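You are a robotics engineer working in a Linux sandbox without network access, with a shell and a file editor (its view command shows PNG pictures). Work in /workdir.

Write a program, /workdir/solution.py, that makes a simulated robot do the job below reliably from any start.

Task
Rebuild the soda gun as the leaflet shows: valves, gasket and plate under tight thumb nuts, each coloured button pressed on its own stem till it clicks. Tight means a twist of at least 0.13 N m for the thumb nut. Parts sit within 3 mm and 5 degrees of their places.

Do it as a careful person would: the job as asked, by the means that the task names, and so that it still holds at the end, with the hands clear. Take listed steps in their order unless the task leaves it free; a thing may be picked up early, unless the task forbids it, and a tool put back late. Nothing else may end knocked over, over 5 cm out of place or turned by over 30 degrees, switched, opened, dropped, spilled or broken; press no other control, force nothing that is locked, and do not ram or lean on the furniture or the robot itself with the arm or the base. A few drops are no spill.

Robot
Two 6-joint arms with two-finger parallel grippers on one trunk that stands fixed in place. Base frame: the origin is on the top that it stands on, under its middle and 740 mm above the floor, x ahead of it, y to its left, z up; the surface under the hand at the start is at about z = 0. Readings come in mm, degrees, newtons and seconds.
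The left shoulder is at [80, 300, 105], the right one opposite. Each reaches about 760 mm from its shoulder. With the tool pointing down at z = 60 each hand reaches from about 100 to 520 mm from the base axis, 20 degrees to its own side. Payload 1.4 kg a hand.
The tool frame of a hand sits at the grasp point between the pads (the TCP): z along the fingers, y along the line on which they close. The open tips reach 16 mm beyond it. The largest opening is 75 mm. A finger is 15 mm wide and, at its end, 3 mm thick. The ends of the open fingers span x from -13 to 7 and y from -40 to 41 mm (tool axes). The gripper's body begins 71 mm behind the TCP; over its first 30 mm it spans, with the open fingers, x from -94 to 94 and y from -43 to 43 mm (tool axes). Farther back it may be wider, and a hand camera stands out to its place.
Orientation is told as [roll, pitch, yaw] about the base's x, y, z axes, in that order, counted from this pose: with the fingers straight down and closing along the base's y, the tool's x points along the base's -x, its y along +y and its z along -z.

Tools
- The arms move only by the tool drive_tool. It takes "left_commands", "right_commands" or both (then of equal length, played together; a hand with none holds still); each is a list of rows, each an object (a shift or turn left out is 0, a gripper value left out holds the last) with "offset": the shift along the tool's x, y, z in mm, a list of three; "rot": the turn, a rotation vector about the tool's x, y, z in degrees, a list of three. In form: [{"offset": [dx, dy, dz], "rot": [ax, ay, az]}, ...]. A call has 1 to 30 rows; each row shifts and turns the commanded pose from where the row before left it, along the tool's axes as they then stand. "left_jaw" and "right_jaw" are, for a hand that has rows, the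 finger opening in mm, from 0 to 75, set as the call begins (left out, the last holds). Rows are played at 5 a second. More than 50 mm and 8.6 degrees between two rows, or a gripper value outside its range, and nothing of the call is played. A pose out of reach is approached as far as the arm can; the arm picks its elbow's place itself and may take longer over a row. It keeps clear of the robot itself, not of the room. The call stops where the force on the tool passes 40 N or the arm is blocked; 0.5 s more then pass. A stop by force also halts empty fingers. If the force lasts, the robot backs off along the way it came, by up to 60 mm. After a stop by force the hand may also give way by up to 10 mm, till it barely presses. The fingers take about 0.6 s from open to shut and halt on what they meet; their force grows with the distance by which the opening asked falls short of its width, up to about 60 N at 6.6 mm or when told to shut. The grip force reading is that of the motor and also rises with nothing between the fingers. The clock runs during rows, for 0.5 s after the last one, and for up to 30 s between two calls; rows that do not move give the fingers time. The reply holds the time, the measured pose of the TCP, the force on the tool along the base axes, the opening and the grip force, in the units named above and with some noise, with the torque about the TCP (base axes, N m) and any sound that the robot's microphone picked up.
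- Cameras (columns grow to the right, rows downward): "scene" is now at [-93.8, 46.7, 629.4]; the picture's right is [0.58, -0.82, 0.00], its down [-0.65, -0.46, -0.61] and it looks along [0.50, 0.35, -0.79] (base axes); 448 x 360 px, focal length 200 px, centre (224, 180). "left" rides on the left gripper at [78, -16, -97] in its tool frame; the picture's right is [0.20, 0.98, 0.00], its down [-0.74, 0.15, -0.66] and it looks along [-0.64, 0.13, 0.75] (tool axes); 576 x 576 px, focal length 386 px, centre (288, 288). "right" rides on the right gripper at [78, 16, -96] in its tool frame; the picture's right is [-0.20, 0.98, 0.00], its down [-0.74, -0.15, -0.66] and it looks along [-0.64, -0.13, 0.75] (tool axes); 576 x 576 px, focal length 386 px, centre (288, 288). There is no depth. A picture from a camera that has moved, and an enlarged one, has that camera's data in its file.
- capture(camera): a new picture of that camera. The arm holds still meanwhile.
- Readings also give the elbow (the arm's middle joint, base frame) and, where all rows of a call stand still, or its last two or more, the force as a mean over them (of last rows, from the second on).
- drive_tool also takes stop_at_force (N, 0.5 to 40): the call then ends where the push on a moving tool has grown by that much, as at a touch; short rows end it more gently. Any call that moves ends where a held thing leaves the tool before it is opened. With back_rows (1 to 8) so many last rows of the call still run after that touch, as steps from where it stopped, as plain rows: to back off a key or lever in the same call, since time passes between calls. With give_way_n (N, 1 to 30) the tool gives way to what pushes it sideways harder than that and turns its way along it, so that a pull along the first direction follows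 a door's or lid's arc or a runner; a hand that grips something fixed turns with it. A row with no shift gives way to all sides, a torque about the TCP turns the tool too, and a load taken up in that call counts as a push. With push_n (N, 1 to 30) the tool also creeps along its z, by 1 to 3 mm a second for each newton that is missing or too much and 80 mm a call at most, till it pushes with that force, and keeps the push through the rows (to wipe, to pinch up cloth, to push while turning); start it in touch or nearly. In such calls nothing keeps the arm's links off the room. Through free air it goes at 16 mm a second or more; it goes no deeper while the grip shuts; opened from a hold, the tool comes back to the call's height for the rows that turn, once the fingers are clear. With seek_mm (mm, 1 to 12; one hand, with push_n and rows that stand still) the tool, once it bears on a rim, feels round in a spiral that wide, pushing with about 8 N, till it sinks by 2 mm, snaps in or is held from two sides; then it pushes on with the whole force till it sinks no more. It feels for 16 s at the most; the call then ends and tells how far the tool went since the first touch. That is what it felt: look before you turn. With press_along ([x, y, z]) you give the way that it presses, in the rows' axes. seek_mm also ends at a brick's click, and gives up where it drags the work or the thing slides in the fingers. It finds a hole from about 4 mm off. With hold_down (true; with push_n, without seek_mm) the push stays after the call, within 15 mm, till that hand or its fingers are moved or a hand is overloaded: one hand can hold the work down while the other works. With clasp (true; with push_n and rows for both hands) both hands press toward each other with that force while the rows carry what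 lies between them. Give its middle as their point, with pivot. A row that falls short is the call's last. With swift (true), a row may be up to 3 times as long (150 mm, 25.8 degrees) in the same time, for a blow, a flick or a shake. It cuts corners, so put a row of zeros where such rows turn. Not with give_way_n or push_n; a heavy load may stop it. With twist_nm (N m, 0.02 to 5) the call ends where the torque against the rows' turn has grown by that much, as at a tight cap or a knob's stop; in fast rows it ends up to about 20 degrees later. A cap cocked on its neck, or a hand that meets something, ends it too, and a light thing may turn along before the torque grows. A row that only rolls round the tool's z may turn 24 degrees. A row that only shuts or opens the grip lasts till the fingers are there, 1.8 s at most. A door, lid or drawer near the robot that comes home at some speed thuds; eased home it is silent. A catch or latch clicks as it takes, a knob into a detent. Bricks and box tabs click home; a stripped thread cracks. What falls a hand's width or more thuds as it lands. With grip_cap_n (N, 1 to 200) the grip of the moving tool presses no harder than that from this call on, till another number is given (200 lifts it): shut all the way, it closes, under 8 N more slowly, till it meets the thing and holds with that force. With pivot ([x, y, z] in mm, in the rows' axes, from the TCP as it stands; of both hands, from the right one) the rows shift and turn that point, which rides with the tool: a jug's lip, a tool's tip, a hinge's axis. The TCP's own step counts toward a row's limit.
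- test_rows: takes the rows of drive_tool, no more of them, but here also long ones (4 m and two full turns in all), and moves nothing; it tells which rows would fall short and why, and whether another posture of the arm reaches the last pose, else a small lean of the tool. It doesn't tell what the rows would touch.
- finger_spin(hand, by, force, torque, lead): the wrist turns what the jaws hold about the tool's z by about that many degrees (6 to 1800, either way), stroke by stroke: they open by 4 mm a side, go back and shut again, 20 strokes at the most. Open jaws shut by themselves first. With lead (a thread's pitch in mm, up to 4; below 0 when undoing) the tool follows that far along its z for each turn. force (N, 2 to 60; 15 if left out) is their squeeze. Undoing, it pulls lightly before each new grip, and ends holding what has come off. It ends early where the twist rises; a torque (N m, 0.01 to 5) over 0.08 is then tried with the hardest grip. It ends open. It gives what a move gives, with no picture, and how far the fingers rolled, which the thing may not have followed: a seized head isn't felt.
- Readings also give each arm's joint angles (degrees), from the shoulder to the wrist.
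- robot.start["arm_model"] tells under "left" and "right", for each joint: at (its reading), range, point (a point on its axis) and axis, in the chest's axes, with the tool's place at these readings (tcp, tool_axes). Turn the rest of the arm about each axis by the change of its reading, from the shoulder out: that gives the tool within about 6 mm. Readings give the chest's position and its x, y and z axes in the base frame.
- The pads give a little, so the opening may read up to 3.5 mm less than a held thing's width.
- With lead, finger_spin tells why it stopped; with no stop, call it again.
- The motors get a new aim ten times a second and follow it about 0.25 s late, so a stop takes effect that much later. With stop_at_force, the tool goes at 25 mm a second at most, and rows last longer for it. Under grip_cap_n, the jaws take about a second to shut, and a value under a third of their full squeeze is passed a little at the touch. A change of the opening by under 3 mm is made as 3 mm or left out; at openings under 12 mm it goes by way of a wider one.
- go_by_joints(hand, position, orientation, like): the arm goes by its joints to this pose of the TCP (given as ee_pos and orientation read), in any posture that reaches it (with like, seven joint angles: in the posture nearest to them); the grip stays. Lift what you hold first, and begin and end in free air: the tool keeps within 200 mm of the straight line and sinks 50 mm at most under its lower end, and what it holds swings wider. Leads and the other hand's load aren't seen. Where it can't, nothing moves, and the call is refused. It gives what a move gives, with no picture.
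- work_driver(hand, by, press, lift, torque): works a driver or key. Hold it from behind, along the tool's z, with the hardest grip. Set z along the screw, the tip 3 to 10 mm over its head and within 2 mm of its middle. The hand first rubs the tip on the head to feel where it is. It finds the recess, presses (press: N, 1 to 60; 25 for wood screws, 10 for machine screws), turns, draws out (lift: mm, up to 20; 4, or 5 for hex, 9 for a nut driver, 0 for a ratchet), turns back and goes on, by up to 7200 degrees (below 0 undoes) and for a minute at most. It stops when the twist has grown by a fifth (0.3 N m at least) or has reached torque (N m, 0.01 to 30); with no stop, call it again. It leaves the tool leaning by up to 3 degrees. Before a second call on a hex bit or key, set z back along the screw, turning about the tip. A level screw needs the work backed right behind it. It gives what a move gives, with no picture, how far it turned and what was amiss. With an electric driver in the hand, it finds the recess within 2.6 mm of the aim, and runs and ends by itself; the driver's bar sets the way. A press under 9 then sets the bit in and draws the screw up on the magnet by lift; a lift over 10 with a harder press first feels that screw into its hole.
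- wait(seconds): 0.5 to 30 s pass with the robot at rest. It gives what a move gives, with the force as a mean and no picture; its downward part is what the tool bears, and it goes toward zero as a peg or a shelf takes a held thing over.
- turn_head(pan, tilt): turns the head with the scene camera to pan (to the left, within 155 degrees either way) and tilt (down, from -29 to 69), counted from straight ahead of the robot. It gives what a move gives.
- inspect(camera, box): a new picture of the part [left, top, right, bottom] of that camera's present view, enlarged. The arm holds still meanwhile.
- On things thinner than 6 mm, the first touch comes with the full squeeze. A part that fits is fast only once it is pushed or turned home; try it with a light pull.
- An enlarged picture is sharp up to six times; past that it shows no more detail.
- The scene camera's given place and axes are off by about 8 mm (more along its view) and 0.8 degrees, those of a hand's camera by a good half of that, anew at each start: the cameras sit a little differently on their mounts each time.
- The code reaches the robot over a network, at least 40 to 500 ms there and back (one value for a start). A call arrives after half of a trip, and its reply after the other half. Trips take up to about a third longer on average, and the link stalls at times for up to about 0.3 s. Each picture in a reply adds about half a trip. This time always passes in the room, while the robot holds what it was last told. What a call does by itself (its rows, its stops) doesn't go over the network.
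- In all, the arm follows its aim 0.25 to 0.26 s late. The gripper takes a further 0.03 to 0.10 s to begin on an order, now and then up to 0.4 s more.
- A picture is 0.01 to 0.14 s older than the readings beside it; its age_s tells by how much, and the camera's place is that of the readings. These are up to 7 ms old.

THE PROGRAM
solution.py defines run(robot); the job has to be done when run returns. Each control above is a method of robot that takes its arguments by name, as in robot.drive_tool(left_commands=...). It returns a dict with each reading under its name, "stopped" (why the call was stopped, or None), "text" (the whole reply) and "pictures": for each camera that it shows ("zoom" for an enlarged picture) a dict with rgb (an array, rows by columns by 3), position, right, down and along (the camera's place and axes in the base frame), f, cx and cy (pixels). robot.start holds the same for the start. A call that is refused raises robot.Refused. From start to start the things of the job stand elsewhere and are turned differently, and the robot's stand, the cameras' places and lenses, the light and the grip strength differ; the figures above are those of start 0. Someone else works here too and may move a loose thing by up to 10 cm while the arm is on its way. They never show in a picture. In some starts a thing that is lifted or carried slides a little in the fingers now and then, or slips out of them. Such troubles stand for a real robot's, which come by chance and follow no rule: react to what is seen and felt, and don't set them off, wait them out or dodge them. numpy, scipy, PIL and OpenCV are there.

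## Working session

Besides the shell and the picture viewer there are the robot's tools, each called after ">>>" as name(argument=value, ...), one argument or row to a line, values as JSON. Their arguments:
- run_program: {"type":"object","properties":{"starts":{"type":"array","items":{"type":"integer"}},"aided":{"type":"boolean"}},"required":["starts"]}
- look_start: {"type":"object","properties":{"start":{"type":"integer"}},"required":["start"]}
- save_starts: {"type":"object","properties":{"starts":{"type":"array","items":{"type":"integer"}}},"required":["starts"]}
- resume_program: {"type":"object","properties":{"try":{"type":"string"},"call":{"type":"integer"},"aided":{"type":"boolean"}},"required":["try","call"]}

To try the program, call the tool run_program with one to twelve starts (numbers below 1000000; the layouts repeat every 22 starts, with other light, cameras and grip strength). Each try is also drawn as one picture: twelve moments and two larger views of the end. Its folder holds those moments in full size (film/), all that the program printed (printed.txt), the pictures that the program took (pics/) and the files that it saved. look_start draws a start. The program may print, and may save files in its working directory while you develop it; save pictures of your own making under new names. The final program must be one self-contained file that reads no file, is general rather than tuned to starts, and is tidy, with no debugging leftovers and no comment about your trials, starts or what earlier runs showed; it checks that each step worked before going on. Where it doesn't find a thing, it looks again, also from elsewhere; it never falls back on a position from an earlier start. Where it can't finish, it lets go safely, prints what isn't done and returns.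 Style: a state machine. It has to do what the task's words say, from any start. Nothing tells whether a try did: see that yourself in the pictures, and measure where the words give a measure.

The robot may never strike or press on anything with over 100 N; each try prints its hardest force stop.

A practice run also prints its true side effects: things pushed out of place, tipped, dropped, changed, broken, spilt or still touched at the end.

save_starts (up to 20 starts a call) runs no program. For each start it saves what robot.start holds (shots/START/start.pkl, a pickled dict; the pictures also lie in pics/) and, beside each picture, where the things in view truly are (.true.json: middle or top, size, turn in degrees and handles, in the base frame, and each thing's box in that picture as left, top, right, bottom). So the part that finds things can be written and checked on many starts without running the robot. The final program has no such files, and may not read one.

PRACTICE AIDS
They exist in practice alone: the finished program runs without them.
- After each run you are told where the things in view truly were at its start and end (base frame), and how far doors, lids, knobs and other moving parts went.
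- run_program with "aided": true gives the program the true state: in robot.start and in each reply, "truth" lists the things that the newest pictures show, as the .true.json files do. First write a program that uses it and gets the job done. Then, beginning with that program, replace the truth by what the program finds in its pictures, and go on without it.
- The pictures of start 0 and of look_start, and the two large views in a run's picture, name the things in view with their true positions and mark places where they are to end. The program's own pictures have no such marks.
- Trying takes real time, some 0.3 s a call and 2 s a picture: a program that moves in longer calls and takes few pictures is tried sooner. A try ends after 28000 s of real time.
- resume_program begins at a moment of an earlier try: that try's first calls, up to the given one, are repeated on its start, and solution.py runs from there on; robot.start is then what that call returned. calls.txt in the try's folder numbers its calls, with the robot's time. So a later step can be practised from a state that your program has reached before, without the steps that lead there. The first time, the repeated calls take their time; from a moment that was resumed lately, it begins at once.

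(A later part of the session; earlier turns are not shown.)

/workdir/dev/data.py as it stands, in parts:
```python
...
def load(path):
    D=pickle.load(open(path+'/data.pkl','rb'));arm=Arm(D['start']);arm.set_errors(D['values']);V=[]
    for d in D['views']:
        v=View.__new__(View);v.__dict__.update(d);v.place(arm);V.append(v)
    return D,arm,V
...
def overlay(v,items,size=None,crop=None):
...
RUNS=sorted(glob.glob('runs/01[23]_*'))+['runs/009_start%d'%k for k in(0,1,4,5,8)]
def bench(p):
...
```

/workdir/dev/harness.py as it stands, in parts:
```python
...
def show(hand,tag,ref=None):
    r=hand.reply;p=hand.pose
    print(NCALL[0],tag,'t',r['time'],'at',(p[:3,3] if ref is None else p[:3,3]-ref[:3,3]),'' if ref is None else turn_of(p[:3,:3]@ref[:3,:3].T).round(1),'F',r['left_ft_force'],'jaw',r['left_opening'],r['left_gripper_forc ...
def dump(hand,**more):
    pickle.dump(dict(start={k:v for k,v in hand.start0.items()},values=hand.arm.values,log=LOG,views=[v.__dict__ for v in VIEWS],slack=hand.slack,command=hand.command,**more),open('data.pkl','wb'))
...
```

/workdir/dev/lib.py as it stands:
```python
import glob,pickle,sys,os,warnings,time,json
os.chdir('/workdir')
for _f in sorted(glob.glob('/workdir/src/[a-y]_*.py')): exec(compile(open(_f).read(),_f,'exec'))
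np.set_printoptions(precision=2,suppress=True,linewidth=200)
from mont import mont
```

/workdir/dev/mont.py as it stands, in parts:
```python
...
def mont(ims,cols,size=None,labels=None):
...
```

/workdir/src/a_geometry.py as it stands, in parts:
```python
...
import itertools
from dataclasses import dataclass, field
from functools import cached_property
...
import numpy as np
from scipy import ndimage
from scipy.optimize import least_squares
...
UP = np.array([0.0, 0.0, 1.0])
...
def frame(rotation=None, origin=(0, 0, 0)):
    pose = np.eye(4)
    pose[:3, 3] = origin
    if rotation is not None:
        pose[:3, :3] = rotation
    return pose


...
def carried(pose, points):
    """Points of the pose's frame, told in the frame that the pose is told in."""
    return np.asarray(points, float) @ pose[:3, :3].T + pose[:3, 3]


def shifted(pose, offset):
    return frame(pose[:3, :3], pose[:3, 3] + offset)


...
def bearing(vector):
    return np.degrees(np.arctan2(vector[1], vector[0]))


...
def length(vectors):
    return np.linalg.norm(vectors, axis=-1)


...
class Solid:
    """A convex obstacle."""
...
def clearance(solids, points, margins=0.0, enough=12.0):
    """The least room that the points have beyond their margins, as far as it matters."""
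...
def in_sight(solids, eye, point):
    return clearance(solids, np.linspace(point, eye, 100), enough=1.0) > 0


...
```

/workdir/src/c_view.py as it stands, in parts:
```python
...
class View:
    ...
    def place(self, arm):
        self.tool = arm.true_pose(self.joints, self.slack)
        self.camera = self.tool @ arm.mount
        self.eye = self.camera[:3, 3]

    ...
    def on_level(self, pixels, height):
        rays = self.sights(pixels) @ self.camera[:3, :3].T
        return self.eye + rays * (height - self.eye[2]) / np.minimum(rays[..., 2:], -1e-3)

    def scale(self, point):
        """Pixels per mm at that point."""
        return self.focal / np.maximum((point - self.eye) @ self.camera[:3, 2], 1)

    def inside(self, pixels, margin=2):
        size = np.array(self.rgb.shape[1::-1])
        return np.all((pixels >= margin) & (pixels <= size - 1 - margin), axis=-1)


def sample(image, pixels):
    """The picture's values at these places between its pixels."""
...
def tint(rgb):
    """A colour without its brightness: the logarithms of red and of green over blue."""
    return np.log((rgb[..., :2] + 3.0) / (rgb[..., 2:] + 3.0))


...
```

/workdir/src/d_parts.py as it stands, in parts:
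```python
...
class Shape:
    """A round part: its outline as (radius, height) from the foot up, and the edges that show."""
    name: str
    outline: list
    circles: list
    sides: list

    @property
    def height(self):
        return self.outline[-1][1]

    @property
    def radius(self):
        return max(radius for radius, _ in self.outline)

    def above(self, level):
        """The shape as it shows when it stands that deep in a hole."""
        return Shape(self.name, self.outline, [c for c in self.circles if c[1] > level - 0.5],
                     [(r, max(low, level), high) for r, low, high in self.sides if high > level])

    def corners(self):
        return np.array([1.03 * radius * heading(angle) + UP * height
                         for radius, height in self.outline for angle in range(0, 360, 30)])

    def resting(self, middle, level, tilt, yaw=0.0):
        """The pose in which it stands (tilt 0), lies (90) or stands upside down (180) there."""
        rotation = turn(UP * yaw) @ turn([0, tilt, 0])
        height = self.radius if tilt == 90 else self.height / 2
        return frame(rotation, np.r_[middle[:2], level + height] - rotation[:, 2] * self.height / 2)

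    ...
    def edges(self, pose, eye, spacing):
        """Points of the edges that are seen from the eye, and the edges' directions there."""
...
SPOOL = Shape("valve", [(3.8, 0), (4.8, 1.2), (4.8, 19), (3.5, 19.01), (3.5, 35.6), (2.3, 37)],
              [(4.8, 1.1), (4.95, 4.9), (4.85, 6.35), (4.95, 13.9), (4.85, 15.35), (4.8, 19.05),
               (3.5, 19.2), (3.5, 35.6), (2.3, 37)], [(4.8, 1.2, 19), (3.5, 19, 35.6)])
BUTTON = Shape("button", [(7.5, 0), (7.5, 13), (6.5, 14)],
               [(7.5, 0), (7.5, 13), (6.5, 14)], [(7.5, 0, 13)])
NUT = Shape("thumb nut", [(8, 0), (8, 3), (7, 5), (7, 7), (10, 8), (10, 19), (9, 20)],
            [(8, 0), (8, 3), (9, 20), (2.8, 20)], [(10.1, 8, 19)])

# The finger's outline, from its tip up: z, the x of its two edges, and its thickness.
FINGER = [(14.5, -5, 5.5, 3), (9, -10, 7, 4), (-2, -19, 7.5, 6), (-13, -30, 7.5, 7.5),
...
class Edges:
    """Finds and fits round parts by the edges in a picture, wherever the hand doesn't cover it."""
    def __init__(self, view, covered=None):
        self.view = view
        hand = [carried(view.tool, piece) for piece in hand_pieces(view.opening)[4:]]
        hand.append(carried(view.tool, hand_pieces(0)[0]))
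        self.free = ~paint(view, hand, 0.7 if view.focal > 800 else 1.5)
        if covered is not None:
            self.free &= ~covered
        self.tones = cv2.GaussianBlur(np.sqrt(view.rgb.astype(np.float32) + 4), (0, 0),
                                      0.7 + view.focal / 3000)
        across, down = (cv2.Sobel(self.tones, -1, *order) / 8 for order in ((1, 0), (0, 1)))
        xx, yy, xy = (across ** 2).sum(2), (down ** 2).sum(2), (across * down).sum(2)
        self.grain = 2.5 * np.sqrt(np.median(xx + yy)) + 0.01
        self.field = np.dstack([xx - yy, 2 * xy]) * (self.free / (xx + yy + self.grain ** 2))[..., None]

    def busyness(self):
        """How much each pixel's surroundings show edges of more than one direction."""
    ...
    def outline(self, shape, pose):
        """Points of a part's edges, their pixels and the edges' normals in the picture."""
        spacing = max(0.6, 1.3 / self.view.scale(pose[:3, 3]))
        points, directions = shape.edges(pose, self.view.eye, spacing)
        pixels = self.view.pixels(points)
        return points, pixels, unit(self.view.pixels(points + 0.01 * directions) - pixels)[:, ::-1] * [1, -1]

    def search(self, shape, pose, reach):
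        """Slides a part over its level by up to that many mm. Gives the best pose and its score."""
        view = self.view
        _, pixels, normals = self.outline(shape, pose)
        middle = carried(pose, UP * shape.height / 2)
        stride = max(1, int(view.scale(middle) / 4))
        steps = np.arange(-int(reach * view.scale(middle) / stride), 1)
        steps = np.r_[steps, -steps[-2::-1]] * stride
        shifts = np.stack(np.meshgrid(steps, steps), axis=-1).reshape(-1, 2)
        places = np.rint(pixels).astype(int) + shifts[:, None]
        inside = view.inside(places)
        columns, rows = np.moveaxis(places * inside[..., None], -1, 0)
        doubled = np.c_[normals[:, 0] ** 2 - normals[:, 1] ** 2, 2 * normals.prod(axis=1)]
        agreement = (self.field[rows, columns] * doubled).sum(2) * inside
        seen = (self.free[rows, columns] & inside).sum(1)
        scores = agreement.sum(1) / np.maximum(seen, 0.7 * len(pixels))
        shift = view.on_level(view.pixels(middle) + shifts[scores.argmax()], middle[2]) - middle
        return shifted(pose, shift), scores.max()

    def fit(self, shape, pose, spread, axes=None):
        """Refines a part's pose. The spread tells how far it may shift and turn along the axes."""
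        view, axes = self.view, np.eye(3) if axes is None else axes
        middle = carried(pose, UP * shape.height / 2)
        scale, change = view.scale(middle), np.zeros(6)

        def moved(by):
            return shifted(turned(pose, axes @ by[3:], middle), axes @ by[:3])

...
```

View /workdir/out/a.png

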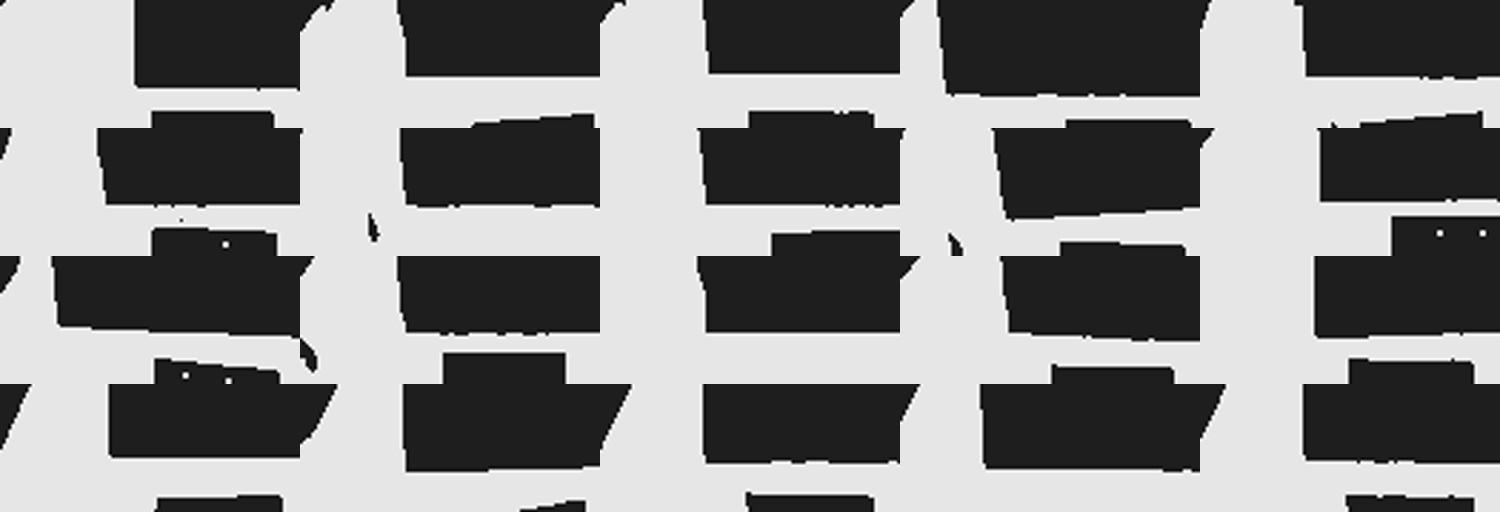

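```bash
cd /workdir; export OMP_NUM_THREADS=1; cat >> src/d_parts.py <<'E'
@dataclass(eq=False)
class Part:
    """A round part where it was last seen, or where it was put."""
    shape: Shape
    pose: np.ndarray
    score: float = 1.0
    colour: np.ndarray = None
    kind: str = None
    home: bool = False

    @property
    def middle(self):
        return carried(self.pose, UP * self.shape.height / 2)

    @property
    def tilt(self):
        return np.degrees(np.arccos(np.clip(self.pose[2, 2], -1, 1)))

    def solid(self):
        return Solid(carried(self.pose, self.shape.corners()))


E
cat >> src/e_bench.py <<'E'

    def supports(self):
        """The things with a flat top that a part can rest on."""
        return self.ledges + [panel.solid() for panel in self.panels[1:] if panel.pose is not None]

    def solids(self, without=None):
        return self.fixtures + self.supports() + [p.solid() for p in self.parts if p is not without]
E
cat > src/f_finder.py <<'E'
# ------------------------------------------------------------------------------------ finder

class Finder:
    """Finds the round parts in one picture."""

    def __init__(self, bench, view):
        self.bench, self.view, self.edges = bench, view, Edges(view)
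        self.supports = bench.supports()
        self.solids = self.supports + bench.fixtures

    def rests(self, part, level):
        """Whether the part rests at that level there, and isn't inside anything."""
        under = part.middle * [1, 1, 0] + UP * (level - 0.5)
        axis = carried(part.pose, np.outer([2, part.shape.height - 2], UP))
        axis[:, 2] = np.maximum(axis[:, 2], level + 4)
        return ((level == 0 or clearance(self.supports, under[None]) < 0)
                and clearance(self.supports, under[None] + 2 * UP) > 0
                and clearance(self.solids, axis) > 2
                and in_sight(self.solids, self.view.eye, axis[axis[:, 2].argmax()] + UP))

    def spots(self):
        """The pixels at which something small stands out, the clearest first."""
        busyness, spots = self.edges.busyness(), []
        while busyness.max() > 0.13:
            spots.append(np.array(np.unravel_index(busyness.argmax(), busyness.shape))[::-1])
            cv2.circle(busyness, spots[-1].tolist(), int(self.view.focal / 24), 0, -1)
        return spots

    def best(self, pixel, level, shapes, lying, reach=9.0):
        """The part that fits best near that pixel, or None."""
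        ways = [(90, yaw) for yaw in range(0, 360, 10)] + [(180, 0)] if lying else [(0, 0)]
        found = []
        for shape, (tilt, yaw) in itertools.product(shapes, ways):
            height = shape.radius if tilt == 90 else shape.height / 2
            pose = shape.resting(self.view.on_level(pixel, level + height), level, tilt, yaw)
            found.append(Part(shape, *self.edges.search(shape, pose, reach)))
        found.sort(key=lambda part: -part.score)
        return next((part for part in found[:3] if self.rests(part, level)), None)
E
cat > dev/t9.py <<'E'
from data import *
from multiprocessing import Pool
def kind(t): return SPOOL if t['name']=='valve spool' else NUT if t['name']=='thumb nut' else BUTTON if t['name'].endswith(' button') else None
def one(p):
    b,V,T=bench(p);T=[t for t in T if kind(t)];out=[];t0=time.time()
    for k,v in enumerate(V):
        F=Finder(b,v)
        for px in F.spots():
            m=v.on_level(px,12)
            if length(m-b.arm.foot)>620 or v.scale(m)<1.1 or not in_sight(F.solids,v.eye,v.on_level(px,20)): continue
            r=[F.best(px,0,[s],False) for s in (SPOOL,BUTTON,NUT)]
            for q in r:
                if q is None: continue
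                d=[length(t['at'][:2]-q.middle[:2]) for t in T];t=T[int(np.argmin(d))]
                out.append((p,k,q.shape.name,q.score,min(d),t['name'],t['tilt'],v.scale(m),q.middle,t['centre']))
    print(p,time.time()-t0,flush=True)
    return out
with Pool(2) as P: R=sum(P.map(one,RUNS),[])
pickle.dump(R,open('out/r.pkl','wb'))
E
python3 dev/t9.py | tail -3; cat > dev/t10.py <<'E'
from data import *
R=pickle.load(open('out/r.pkl','rb'));bins=np.arange(.2,1.01,.05);print(bins[:-1])
for s in('valve','button','thumb nut'):
    same=lambda r: s in r[5]
    print(s)
    for tag,f in(('true',lambda r:same(r) and r[4]<4),('near',lambda r:same(r) and 4<=r[4]<25),('other',lambda r:not same(r) and r[4]<25),('false',lambda r:r[4]>=25)):
        print('  ',tag,np.histogram([r[3] for r in R if r[2]==s and f(r)],bins)[0])
    best={}
    for r in R:
        if r[2]==s and same(r) and r[4]<4: best[r[0],tuple(r[9])]=max(best.get((r[0],tuple(r[9])),0),r[3])
    print('   best',len(best),np.histogram(list(best.values()),bins)[0])
E
python3 dev/t10.py
```

```text
runs/013_start19 49.41154670715332
runs/009_start5 39.16321802139282
runs/009_start8 35.915050745010376
[0.2  0.25 0.3  0.35 0.4  0.45 0.5  0.55 0.6  0.65 0.7  0.75 0.8  0.85 0.9  0.95]
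valve
   true [ 38  37  89 157 262 427 864 961 427  57   3   0   0   0   0   0]
   near [180 238 271 230 162  85  28   5   0   0   0   0   0   0   0   0]
   other [492 791 822 877 466 269 106  58  27   4   1   0   0   0   0   0]
   false [307 134  66  15   4   0   1   0   0   0   0   0   0   0   0   0]
   best 157 [ 1  0  1  0  0  0  5 32 83 33  2  0  0  0  0  0]
button
   true [  7  13  27  27  38  44  66  70  79 100 142 254 506 838 934  64]
   near [45 42 31 32 60 49 38 10  0  0  0  0  0  0  0  0]
   other [616 867 936 818 703 564 396 146  22   0   0   0   0   0   0   0]
   false [778 569 264 103  25   8   1   0   0   0   0   0   0   0   0   0]
   best 160 [ 0  0  0  0  0  0  0  0  0  0  0  0  9 43 88 20]
thumb nut
   true [  2   5   9  18  14  28  23  21  28  27  46  71 103 162 200   5]
   near [13 29 12 17  8 10  6  1  0  0  0  0  0  0  0  0]
   other [1194 1533 1068  718  671  638  544  422  274  134   38   12    3    3    0    0]
   false [555 282  80  22  11   4   0   0   0   0   0   0   0   0   0   0]
   best 40 [ 0  0  0  0  0  0  0  0  0  0  1  0  2  5 29  3]
```

```bash
cd /workdir; export OMP_NUM_THREADS=1; python3 - <<'E'
p='src/d_parts.py';s=open(p).read()
a=s.index("        steps = np.arange(-int(reach * view.scale(middle) / stride), 1)");b=s.index("    def fit(self, shape")
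s=s[:a]+'''        half = int(reach * view.scale(middle) / stride) * stride
        pixels = np.clip(np.rint(pixels), -half - 1, np.add(view.rgb.shape[1::-1], half)).astype(int)
        corner = pixels.min(axis=0) - half
        patch = cv2.warpAffine(self.layers, np.c_[np.eye(2), -corner],
                               (pixels.max(axis=0) + half + 1 - corner).tolist(), flags=cv2.INTER_NEAREST)
        windows = sliding_window_view(patch, (2 * half + 1,) * 2, axis=(0, 1))[..., ::stride, ::stride]
        columns, rows = (pixels - corner - half).T
        windows = windows[rows, columns]
        doubled = np.c_[normals[:, 0] ** 2 - normals[:, 1] ** 2, 2 * normals.prod(axis=1), 0 * rows]
        scores = (np.tensordot(doubled.astype(np.float32), windows, 2)
                  / np.maximum(windows[:, 2].sum(axis=0), 0.7 * len(pixels)))
        slide = np.array(np.unravel_index(scores.argmax(), scores.shape))[::-1] * stride - half
        shift = view.on_level(view.pixels(middle) + slide, middle[2]) - middle
        return shifted(pose, shift), float(scores.max())

'''+s[b:]
s=s.replace('''        self.field = np.dstack([xx - yy, 2 * xy]) * (self.free / (xx + yy + self.grain ** 2))[..., None]
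''','''        self.field = np.dstack([xx - yy, 2 * xy]) * (self.free / (xx + yy + self.grain ** 2))[..., None]
        self.layers = np.dstack([self.field, self.free]).astype(np.float32)
''')
open(p,'w').write(s)
p='src/a_geometry.py';s=open(p).read()
s=s.replace("from scipy import ndimage","from numpy.lib.stride_tricks import sliding_window_view\nfrom scipy import ndimage")
open(p,'w').write(s)
E
cat >> src/f_finder.py <<'E'

    def colour(self, part):
        """A part's colour, as the logarithm of its share of the table's colour around it."""
        view, shape = self.view, part.shape
        skin = Shape("", shape.outline, [(shape.radius, share * shape.height) for share in (0.45, 0.6, 0.75)]
                     + [(0.78 * shape.radius, shape.height)], [])
        pixels = self.edges.outline(skin, part.pose)[1]
        pixels = pixels[view.inside(pixels) & (sample(self.edges.free, pixels) > 0.9)]
        tints = tint(view.rgb[::4, ::4])
        table = view.rgb[::4, ::4, 2][length(tints - self.bench.table_tint) < 0.08]
        if len(pixels) < 10 or len(table) < 100:
            return None
        own = np.median(sample(view.rgb, pixels), axis=0)
        return np.log((own + 12) / (np.median(table) * np.exp([*self.bench.table_tint, 0]) + 12))
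E
cat > dev/t11.py <<'E'
from data import *
R=pickle.load(open('out/r.pkl','rb'));out=[]
for p in RUNS:
    b,V,T=bench(p);Fs={}
    for r in R:
        if r[0]==p and r[2]!='valve' and r[2] in r[5] and r[4]<4 and r[3]>.7:
            if r[1] not in Fs: Fs[r[1]]=Finder(b,V[r[1]])
            sh=BUTTON if r[2]=='button' else NUT
            c=Fs[r[1]].colour(Part(sh,sh.resting(r[8],0,0)))
            if c is not None: out.append((p,r[5],c))
pickle.dump(out,open('out/c.pkl','wb'))
E
cat > dev/t12.py <<'E'
from data import *
out=pickle.load(open('out/c.pkl','rb'))
im=np.full((800,1600,3),120,np.uint8);col=dict(blu=(255,0,0),bro=(20,50,100),gre=(0,200,0),ora=(0,140,255),pur=(200,0,150),red=(0,0,255),thu=(0,0,0),whi=(255,255,255),yel=(0,255,255))
f=lambda c: np.array([c[0]-c[1],c[1]-c[2],c.max()])
for p,n,c in out:
    a=f(c);cv2.circle(im,(int(300+a[0]*280),int(500-a[1]*280)),2,col[n[:3]],-1);cv2.circle(im,(int(1100+a[0]*280),int(400-a[2]*280)),2,col[n[:3]],-1)
cv2.imwrite('out/a.png',im)
for n in sorted({o[1] for o in out}):
    A=np.array([f(o[2]) for o in out if o[1]==n]);print(n,len(A),np.median(A,0),A.std(0))
E
python3 dev/t11.py; python3 dev/t12.py
```

```text
blue button 316 [-0.15 -0.29 -0.07] [0.06 0.05 0.1 ]
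brown button 339 [ 0.21  0.08 -0.33] [0.07 0.09 0.09]
green button 319 [-0.32  0.33 -0.18] [0.09 0.1  0.1 ]
orange button 378 [0.57 0.48 0.29] [0.06 0.17 0.12]
purple button 317 [ 0.27 -0.31 -0.2 ] [0.08 0.07 0.09]
red button 337 [0.75 0.06 0.15] [0.16 0.04 0.1 ]
thumb nut 587 [ 0.12  0.29 -0.26] [0.04 0.16 0.14]
white button 337 [0.13 0.12 0.32] [0.01 0.01 0.1 ]
yellow button 395 [0.26 0.61 0.28] [0.03 0.18 0.15]
```

View /workdir/out/a.png

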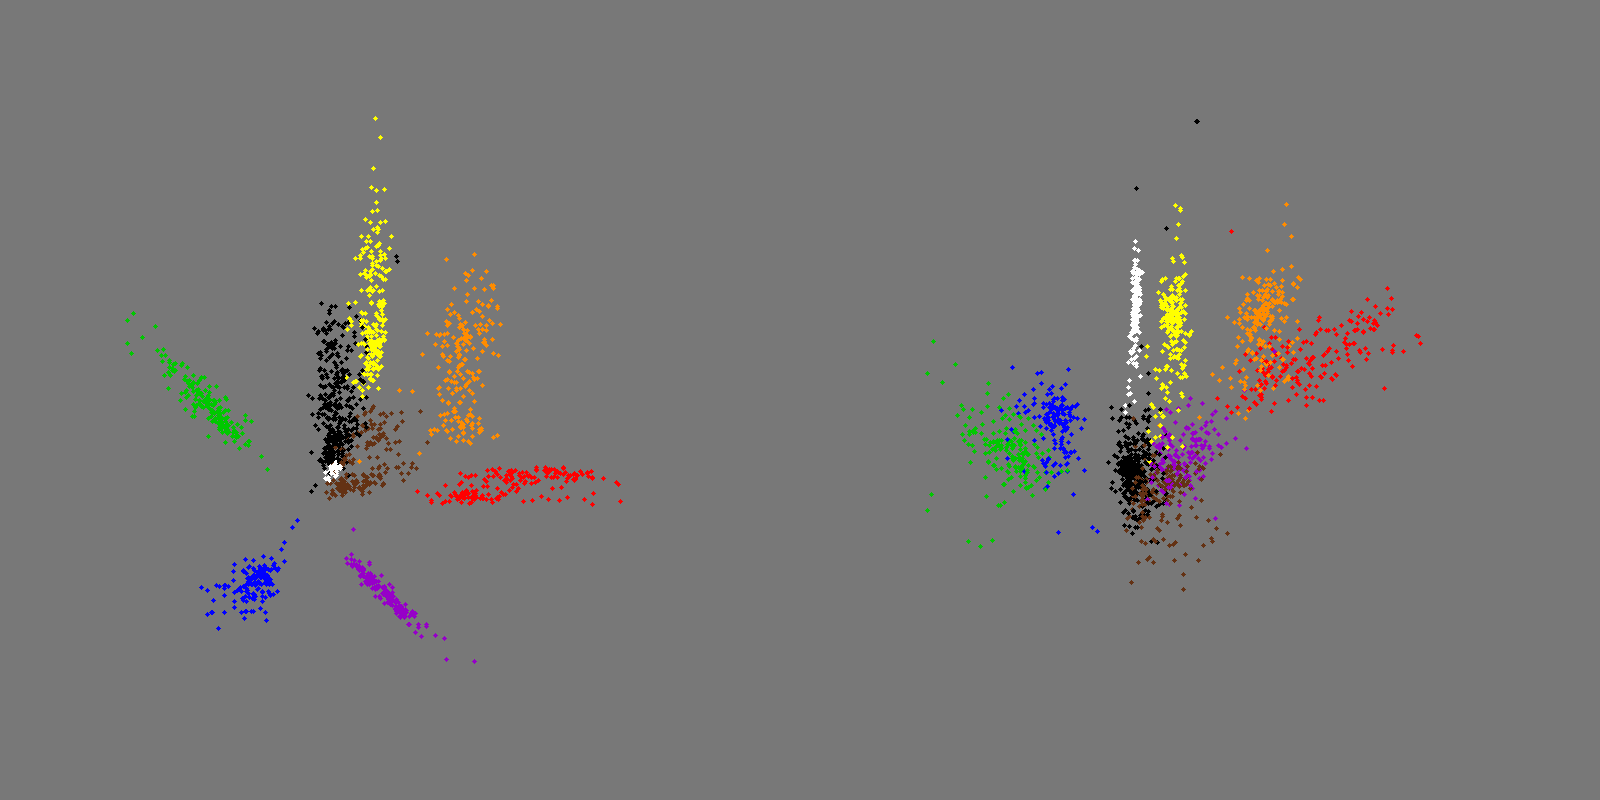

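```bash
cd /workdir; export OMP_NUM_THREADS=1; python3 - <<'E'
p='src/d_parts.py';s=open(p).read()
s=s.replace('''    """A round part: its outline as (radius, height) from the foot up, and the edges that show."""
    name: str
    outline: list
    circles: list
    sides: list
''','''    """A round part: its outline as (radius, height) from the foot up, and the edges that show."""
    name: str
    outline: list
    circles: list
    sides: list
    clarity: float = 0.88
''')
s=s.replace('''        return Shape(self.name, self.outline, [c for c in self.circles if c[1] > level - 0.5],
                     [(r, max(low, level), high) for r, low, high in self.sides if high > level])''','''        return replace(self, circles=[c for c in self.circles if c[1] > level - 0.5],
                       sides=[(r, max(low, level), high) for r, low, high in self.sides if high > level])''')
s=s.replace("[(4.8, 1.2, 19), (3.5, 19, 35.6)])","[(4.8, 1.2, 19), (3.5, 19, 35.6)], 0.62)")
s=s.replace("[(7.5, 0), (7.5, 13), (6.5, 14)], [(7.5, 0, 13)])","[(3.7, 0), (7.5, 0), (7.5, 13), (6.5, 14)], [(7.5, 0, 13)])")
s=s.replace("[(8, 0), (8, 3), (9, 20), (2.8, 20)]","[(2.8, 0), (8, 0), (8, 3), (9, 20), (2.8, 20)]")
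s=s.replace("return shifted(pose, shift), float(scores.max())","return shifted(pose, shift), float(scores.max()) / shape.clarity")
s=s.replace('''    kind: str = None
    home: bool = False
''','''    sunk: float = 0.0
    home: bool = False

    @property
    def kind(self):
        """What it is: a valve, a thumb nut, or the colour of a button."""
        if self.shape is not BUTTON or self.colour is None:
            return self.shape.name
        return min(COLOURS, key=lambda name: colour_gap(self.colour, name))

    @property
    def showing(self):
        return self.shape.above(self.sunk) if self.sunk else self.shape
''')
s=s.replace('''@dataclass(eq=False)
class Part:''','''def colour_gap(colour, name):
    mean, spread = COLOURS[name]
    return np.sum(((colour - mean) / spread) ** 2 + 2 * np.log(spread))


@dataclass(eq=False)
class Part:''')
s=s.replace('''# The finger's outline''','''# The buttons' colours beside the table's, as logarithms: red over green, green over blue, and
# brightness. Then how much each of these varies with the light.
COLOURS = {"white": ((0.13, 0.12, 0.32), (0.04, 0.04, 0.15)),
           "yellow": ((0.26, 0.61, 0.28), (0.05, 0.18, 0.18)),
           "green": ((-0.32, 0.33, -0.18), (0.1, 0.1, 0.15)),
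           "brown": ((0.21, 0.08, -0.33), (0.08, 0.09, 0.14)),
           "purple": ((0.27, -0.31, -0.2), (0.09, 0.09, 0.15)),
           "orange": ((0.57, 0.48, 0.29), (0.08, 0.17, 0.16)),
           "blue": ((-0.15, -0.29, -0.07), (0.08, 0.09, 0.15)),
           "red": ((0.75, 0.06, 0.15), (0.17, 0.05, 0.15))}

# The finger's outline''')
open(p,'w').write(s)
p='src/a_geometry.py';s=open(p).read()
s=s.replace("import dataclass, field","import dataclass, replace")
open(p,'w').write(s)
E
cat > src/f_finder.py <<'E'
# ------------------------------------------------------------------------------------ finder

UPRIGHT = [(0, 0)]
TOPPLED = [(90, yaw) for yaw in range(0, 360, 10)] + [(180, 0)]


class Finder:
    """Finds the round parts in one picture."""

    def __init__(self, bench, view):
        self.bench, self.view, self.edges = bench, view, Edges(view)
        self.supports = bench.supports()
        self.solids = self.supports + bench.fixtures

    @cached_property
    def spots(self):
        """The pixels at which something small stands out, the clearest first."""
        busyness, spots = self.edges.busyness(), []
        while busyness.max() > 0.13:
            spots.append(np.array(np.unravel_index(busyness.argmax(), busyness.shape))[::-1])
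            cv2.circle(busyness, spots[-1].tolist(), int(self.view.focal / 24), 0, -1)
        return spots

    def shows(self, part):
        """Whether the picture shows the place of a part well enough to tell if it is there."""
        heights = np.array([part.sunk + 2, part.shape.height - 2])
        ends = carried(part.pose, np.outer(heights, UP))
        pixels = self.view.pixels(ends)
        return (self.view.inside(pixels, 6).all() and sample(self.edges.free, pixels).min() > 0.9
                and self.view.scale(part.middle) > 1.1
                and all(in_sight(self.solids, self.view.eye, end + UP) for end in ends))

    def covers(self, part, pixel):
        axis = self.view.pixels(carried(part.pose, np.outer(np.linspace(0, part.shape.height, 9), UP)))
        return length(axis - pixel).min() < (part.shape.radius + 2) * self.view.scale(part.middle)

    def is_level(self, point, level):
        """Whether that level is the one that things rest on at the point."""
        under = point[None] * [1, 1, 0] + UP * (level - 0.5)
        return ((level == 0 or clearance(self.supports, under, enough=1) < 0)
                and clearance(self.solids, under + 1.5 * UP, enough=1) > 0)

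    def best(self, pixel, level, shape, ways, reach=9.0):
        """The part of that shape that fits best near the pixel, if it can rest there."""
        found = []
        for tilt, yaw in ways:
            height = shape.radius if tilt == 90 else shape.height / 2
            pose = shape.resting(self.view.on_level(pixel, level + height), level, tilt, yaw)
            found.append(Part(shape, *self.edges.search(shape, pose, reach)))
        part = max(found, key=lambda part: part.score)
        return part if part.score > 0.62 and self.is_level(part.middle, level) else None

    def candidates(self, pixel, levels, shapes, ways):
        for level in levels:
            point = self.view.on_level(pixel, level + 9)
            if (length(point - self.bench.arm.foot) < 640 and self.view.scale(point) > 1.1
                    and any(self.is_level(self.view.on_level(pixel, level + h), level) for h in (5, 14, 23))
                    and in_sight(self.solids, self.view.eye, point)):
                yield from filter(None, (self.best(pixel, level, shape, ways) for shape in shapes))

    def colour(self, part):
        """A button's colour beside that of the table, or None if too little of either is seen."""
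        skin = replace(BUTTON, circles=[(7.5, 6.3), (7.5, 8.4), (7.5, 10.5), (5.9, 14)], sides=[])
        pixels = self.edges.outline(skin, part.pose)[1]
        pixels = pixels[self.view.inside(pixels) & (sample(self.edges.free, pixels) > 0.9)]
        coarse = self.view.rgb[::4, ::4]
        table = coarse[length(tint(coarse) - self.bench.table_tint) < 0.08]
        if len(pixels) < 10 or len(table) < 100:
            return None
        own = np.median(sample(self.view.rgb, pixels), axis=0)
        share = np.log((own + 12) / (np.median(table, axis=0) + 12))
        return np.r_[-np.diff(share), share.max()]


def rated(part, finders):
    """The part with the score and the colour that all the pictures give it, or None if unseen."""
    finders = [finder for finder in finders if finder.shows(part)]
    if not finders:
        return None
    poses, scores = zip(*(finder.edges.search(part.showing, part.pose, 2.0) for finder in finders))
    colours = [finder.colour(replace(part, pose=pose)) for finder, pose in zip(finders, poses)
               if part.shape is BUTTON]
    colours = [colour for colour in colours if colour is not None]
    middle = np.average([pose[:3, 3] for pose in poses], axis=0, weights=np.square(scores) + 1e-6)
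    return replace(part, pose=frame(part.pose[:3, :3], middle),
                   score=(sum(scores) + 0.3) / (len(scores) + 0.5),
                   colour=np.median(colours, axis=0) if colours else part.colour)


def take_stock(bench, views, lost=()):
    """Brings the list of parts up to date. Lost shapes are sought in every way and place."""
    finders = [Finder(bench, view) for view in views]
    for part in [part for part in bench.parts if not part.home]:
        now = rated(part, finders)
        if now is not None and now.score < 0.55:
            bench.parts.remove(part)

    def admit(parts):
        for part in sorted(filter(None, parts), key=lambda part: -part.score):
            others = [other for other in bench.parts if length(other.middle - part.middle) < 13]
            if part.score > 0.7 and all(not other.home and other.score < part.score - 0.1 for other in others):
                bench.parts = [other for other in bench.parts if other not in others] + [part]

    def seek(levels, shapes, ways):
        for finder in finders:
            for pixel in finder.spots:
                if not any((part.home or part.score > 0.8) and finder.covers(part, pixel) for part in bench.parts):
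                    found = sorted(finder.candidates(pixel, levels, shapes, ways), key=lambda part: -part.score)
                    admit([rated(part, finders) for part in found[:2]])

    if bench.holder.pose is not None:
        admit([rated(Part(SPOOL, frame(None, hole - 12.5 * UP), sunk=12.5), finders)
               for hole in carried(bench.holder.pose, bench.holder.holes)])
    seek([0, 3], [SPOOL, BUTTON, NUT], UPRIGHT)
    if lost:
        seek([0] + [solid.high[2] for solid in bench.supports()], lost, UPRIGHT + TOPPLED)
E
cat > dev/t9.py <<'E'
from data import *
from multiprocessing import Pool
def kind(t): return 'valve' if t['name']=='valve spool' else 'thumb nut' if t['name']=='thumb nut' else t['name'][:-7] if t['name'].endswith(' button') else None
def one(p):
    b,V,T=bench(p);T=[t for t in T if kind(t)];t0=time.time()
    take_stock(b,V);t1=time.time()
    if sum(q.shape is SPOOL for q in b.parts)<8: take_stock(b,V,[SPOOL])
    s='';ok=[];err=[]
    for q in b.parts:
        d=[length(t['at']-q.middle) for t in T];t=T[int(np.argmin(d))]
        if min(d)<7 and kind(t)==q.kind and abs(t['tilt']-q.tilt)<5: t['ok']=1;ok.append(q.score);err.append(min(d))
        else: s+=' FALSE %s %.2f %s tilt %d near %s %.0f;'%(q.kind,q.score,q.middle.round(),q.tilt,kind(t),min(d))
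    s+=''.join(' MISS %s %s;'%(kind(t),t['centre']) for t in T if 'ok' not in t)
    print(p[5:],'%.0fs %.0fs n=%d min %.2f err %.1f'%(t1-t0,time.time()-t1,len(ok),min(ok),max(err)),s,flush=True)
with Pool(2) as P: P.map(one,RUNS,1)
E
python3 dev/t9.py
```

```text
012_start11 7s 0s n=18 min 0.70 err 1.2 
012_start12 6s 0s n=18 min 0.85 err 1.8 
012_start13 6s 0s n=18 min 0.74 err 1.1 
012_start14 7s 0s n=18 min 0.75 err 1.4 
012_start15 5s 0s n=18 min 0.83 err 1.4 
012_start16 6s 0s n=18 min 0.79 err 1.4 
012_start2 5s 0s n=18 min 0.72 err 1.6 
012_start3 8s 0s n=18 min 0.82 err 1.4 
012_start10 6s 83s n=17 min 0.82 err 1.4  MISS valve [114.0, 397.0, 5.0];
012_start7 5s 0s n=18 min 0.83 err 1.1 
012_start6 7s 88s n=17 min 0.86 err 1.2  MISS valve [354.0, 463.0, 24.0];
012_start9 6s 87s n=17 min 0.82 err 2.0  MISS valve [389.0, 404.0, 22.0];
013_start18 6s 0s n=18 min 0.81 err 1.2 
013_start19 6s 0s n=18 min 0.72 err 1.8 
013_start17 5s 82s n=17 min 0.79 err 1.4  MISS valve [372.0, 230.0, 5.0];
009_start1 5s 0s n=18 min 0.74 err 1.7 
009_start4 5s 0s n=18 min 0.80 err 1.3 
009_start5 5s 0s n=18 min 0.71 err 1.9 
009_start8 4s 0s n=18 min 0.77 err 1.6 
009_start0 5s 66s n=17 min 0.85 err 1.1  MISS valve [166.0, 494.0, 19.0];
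```

```bash
cd /workdir; export OMP_NUM_THREADS=1; cat > dev/t10.py <<'E'
from data import *
ims=[];lab=[]
for p,xy,lv,tilt,sunk in(('012_start10',(114,397),0,90,0),('013_start17',(372,230),0,90,0),('012_start6',(354,463),5.5,0,12.5),('012_start9',(389,404),3,0,0),('009_start0',(166,494),0,0,0)):
    b,V,T=bench('runs/'+p);t=[t for t in T if tuple(t['centre'][:2])==xy][0];n=0
    for k,v in enumerate(V):
        F=Finder(b,v);q=Part(SPOOL,SPOOL.resting(t['at'],lv,tilt,0),sunk=sunk)
        if not F.shows(q): continue
        pose,s=max((F.edges.search(q.showing,SPOOL.resting(t['at'],lv,tilt,y),4) for y in (range(0,360,5) if tilt else [0])),key=lambda r:r[1])
        if n<8: ims.append(overlay(v,[(q.showing,pose)] if n%2 else [],220,(t['at'],55)));lab.append('%d %.2f %d'%(k,s,bearing(pose[:3,2])));n+=1
    for _ in range(8-n): ims.append(ims[0]*0);lab.append('')
cv2.imwrite('out/a.png',mont(ims,8,None,lab))
E
python3 dev/t10.py && echo ok
```

```text
ok
```

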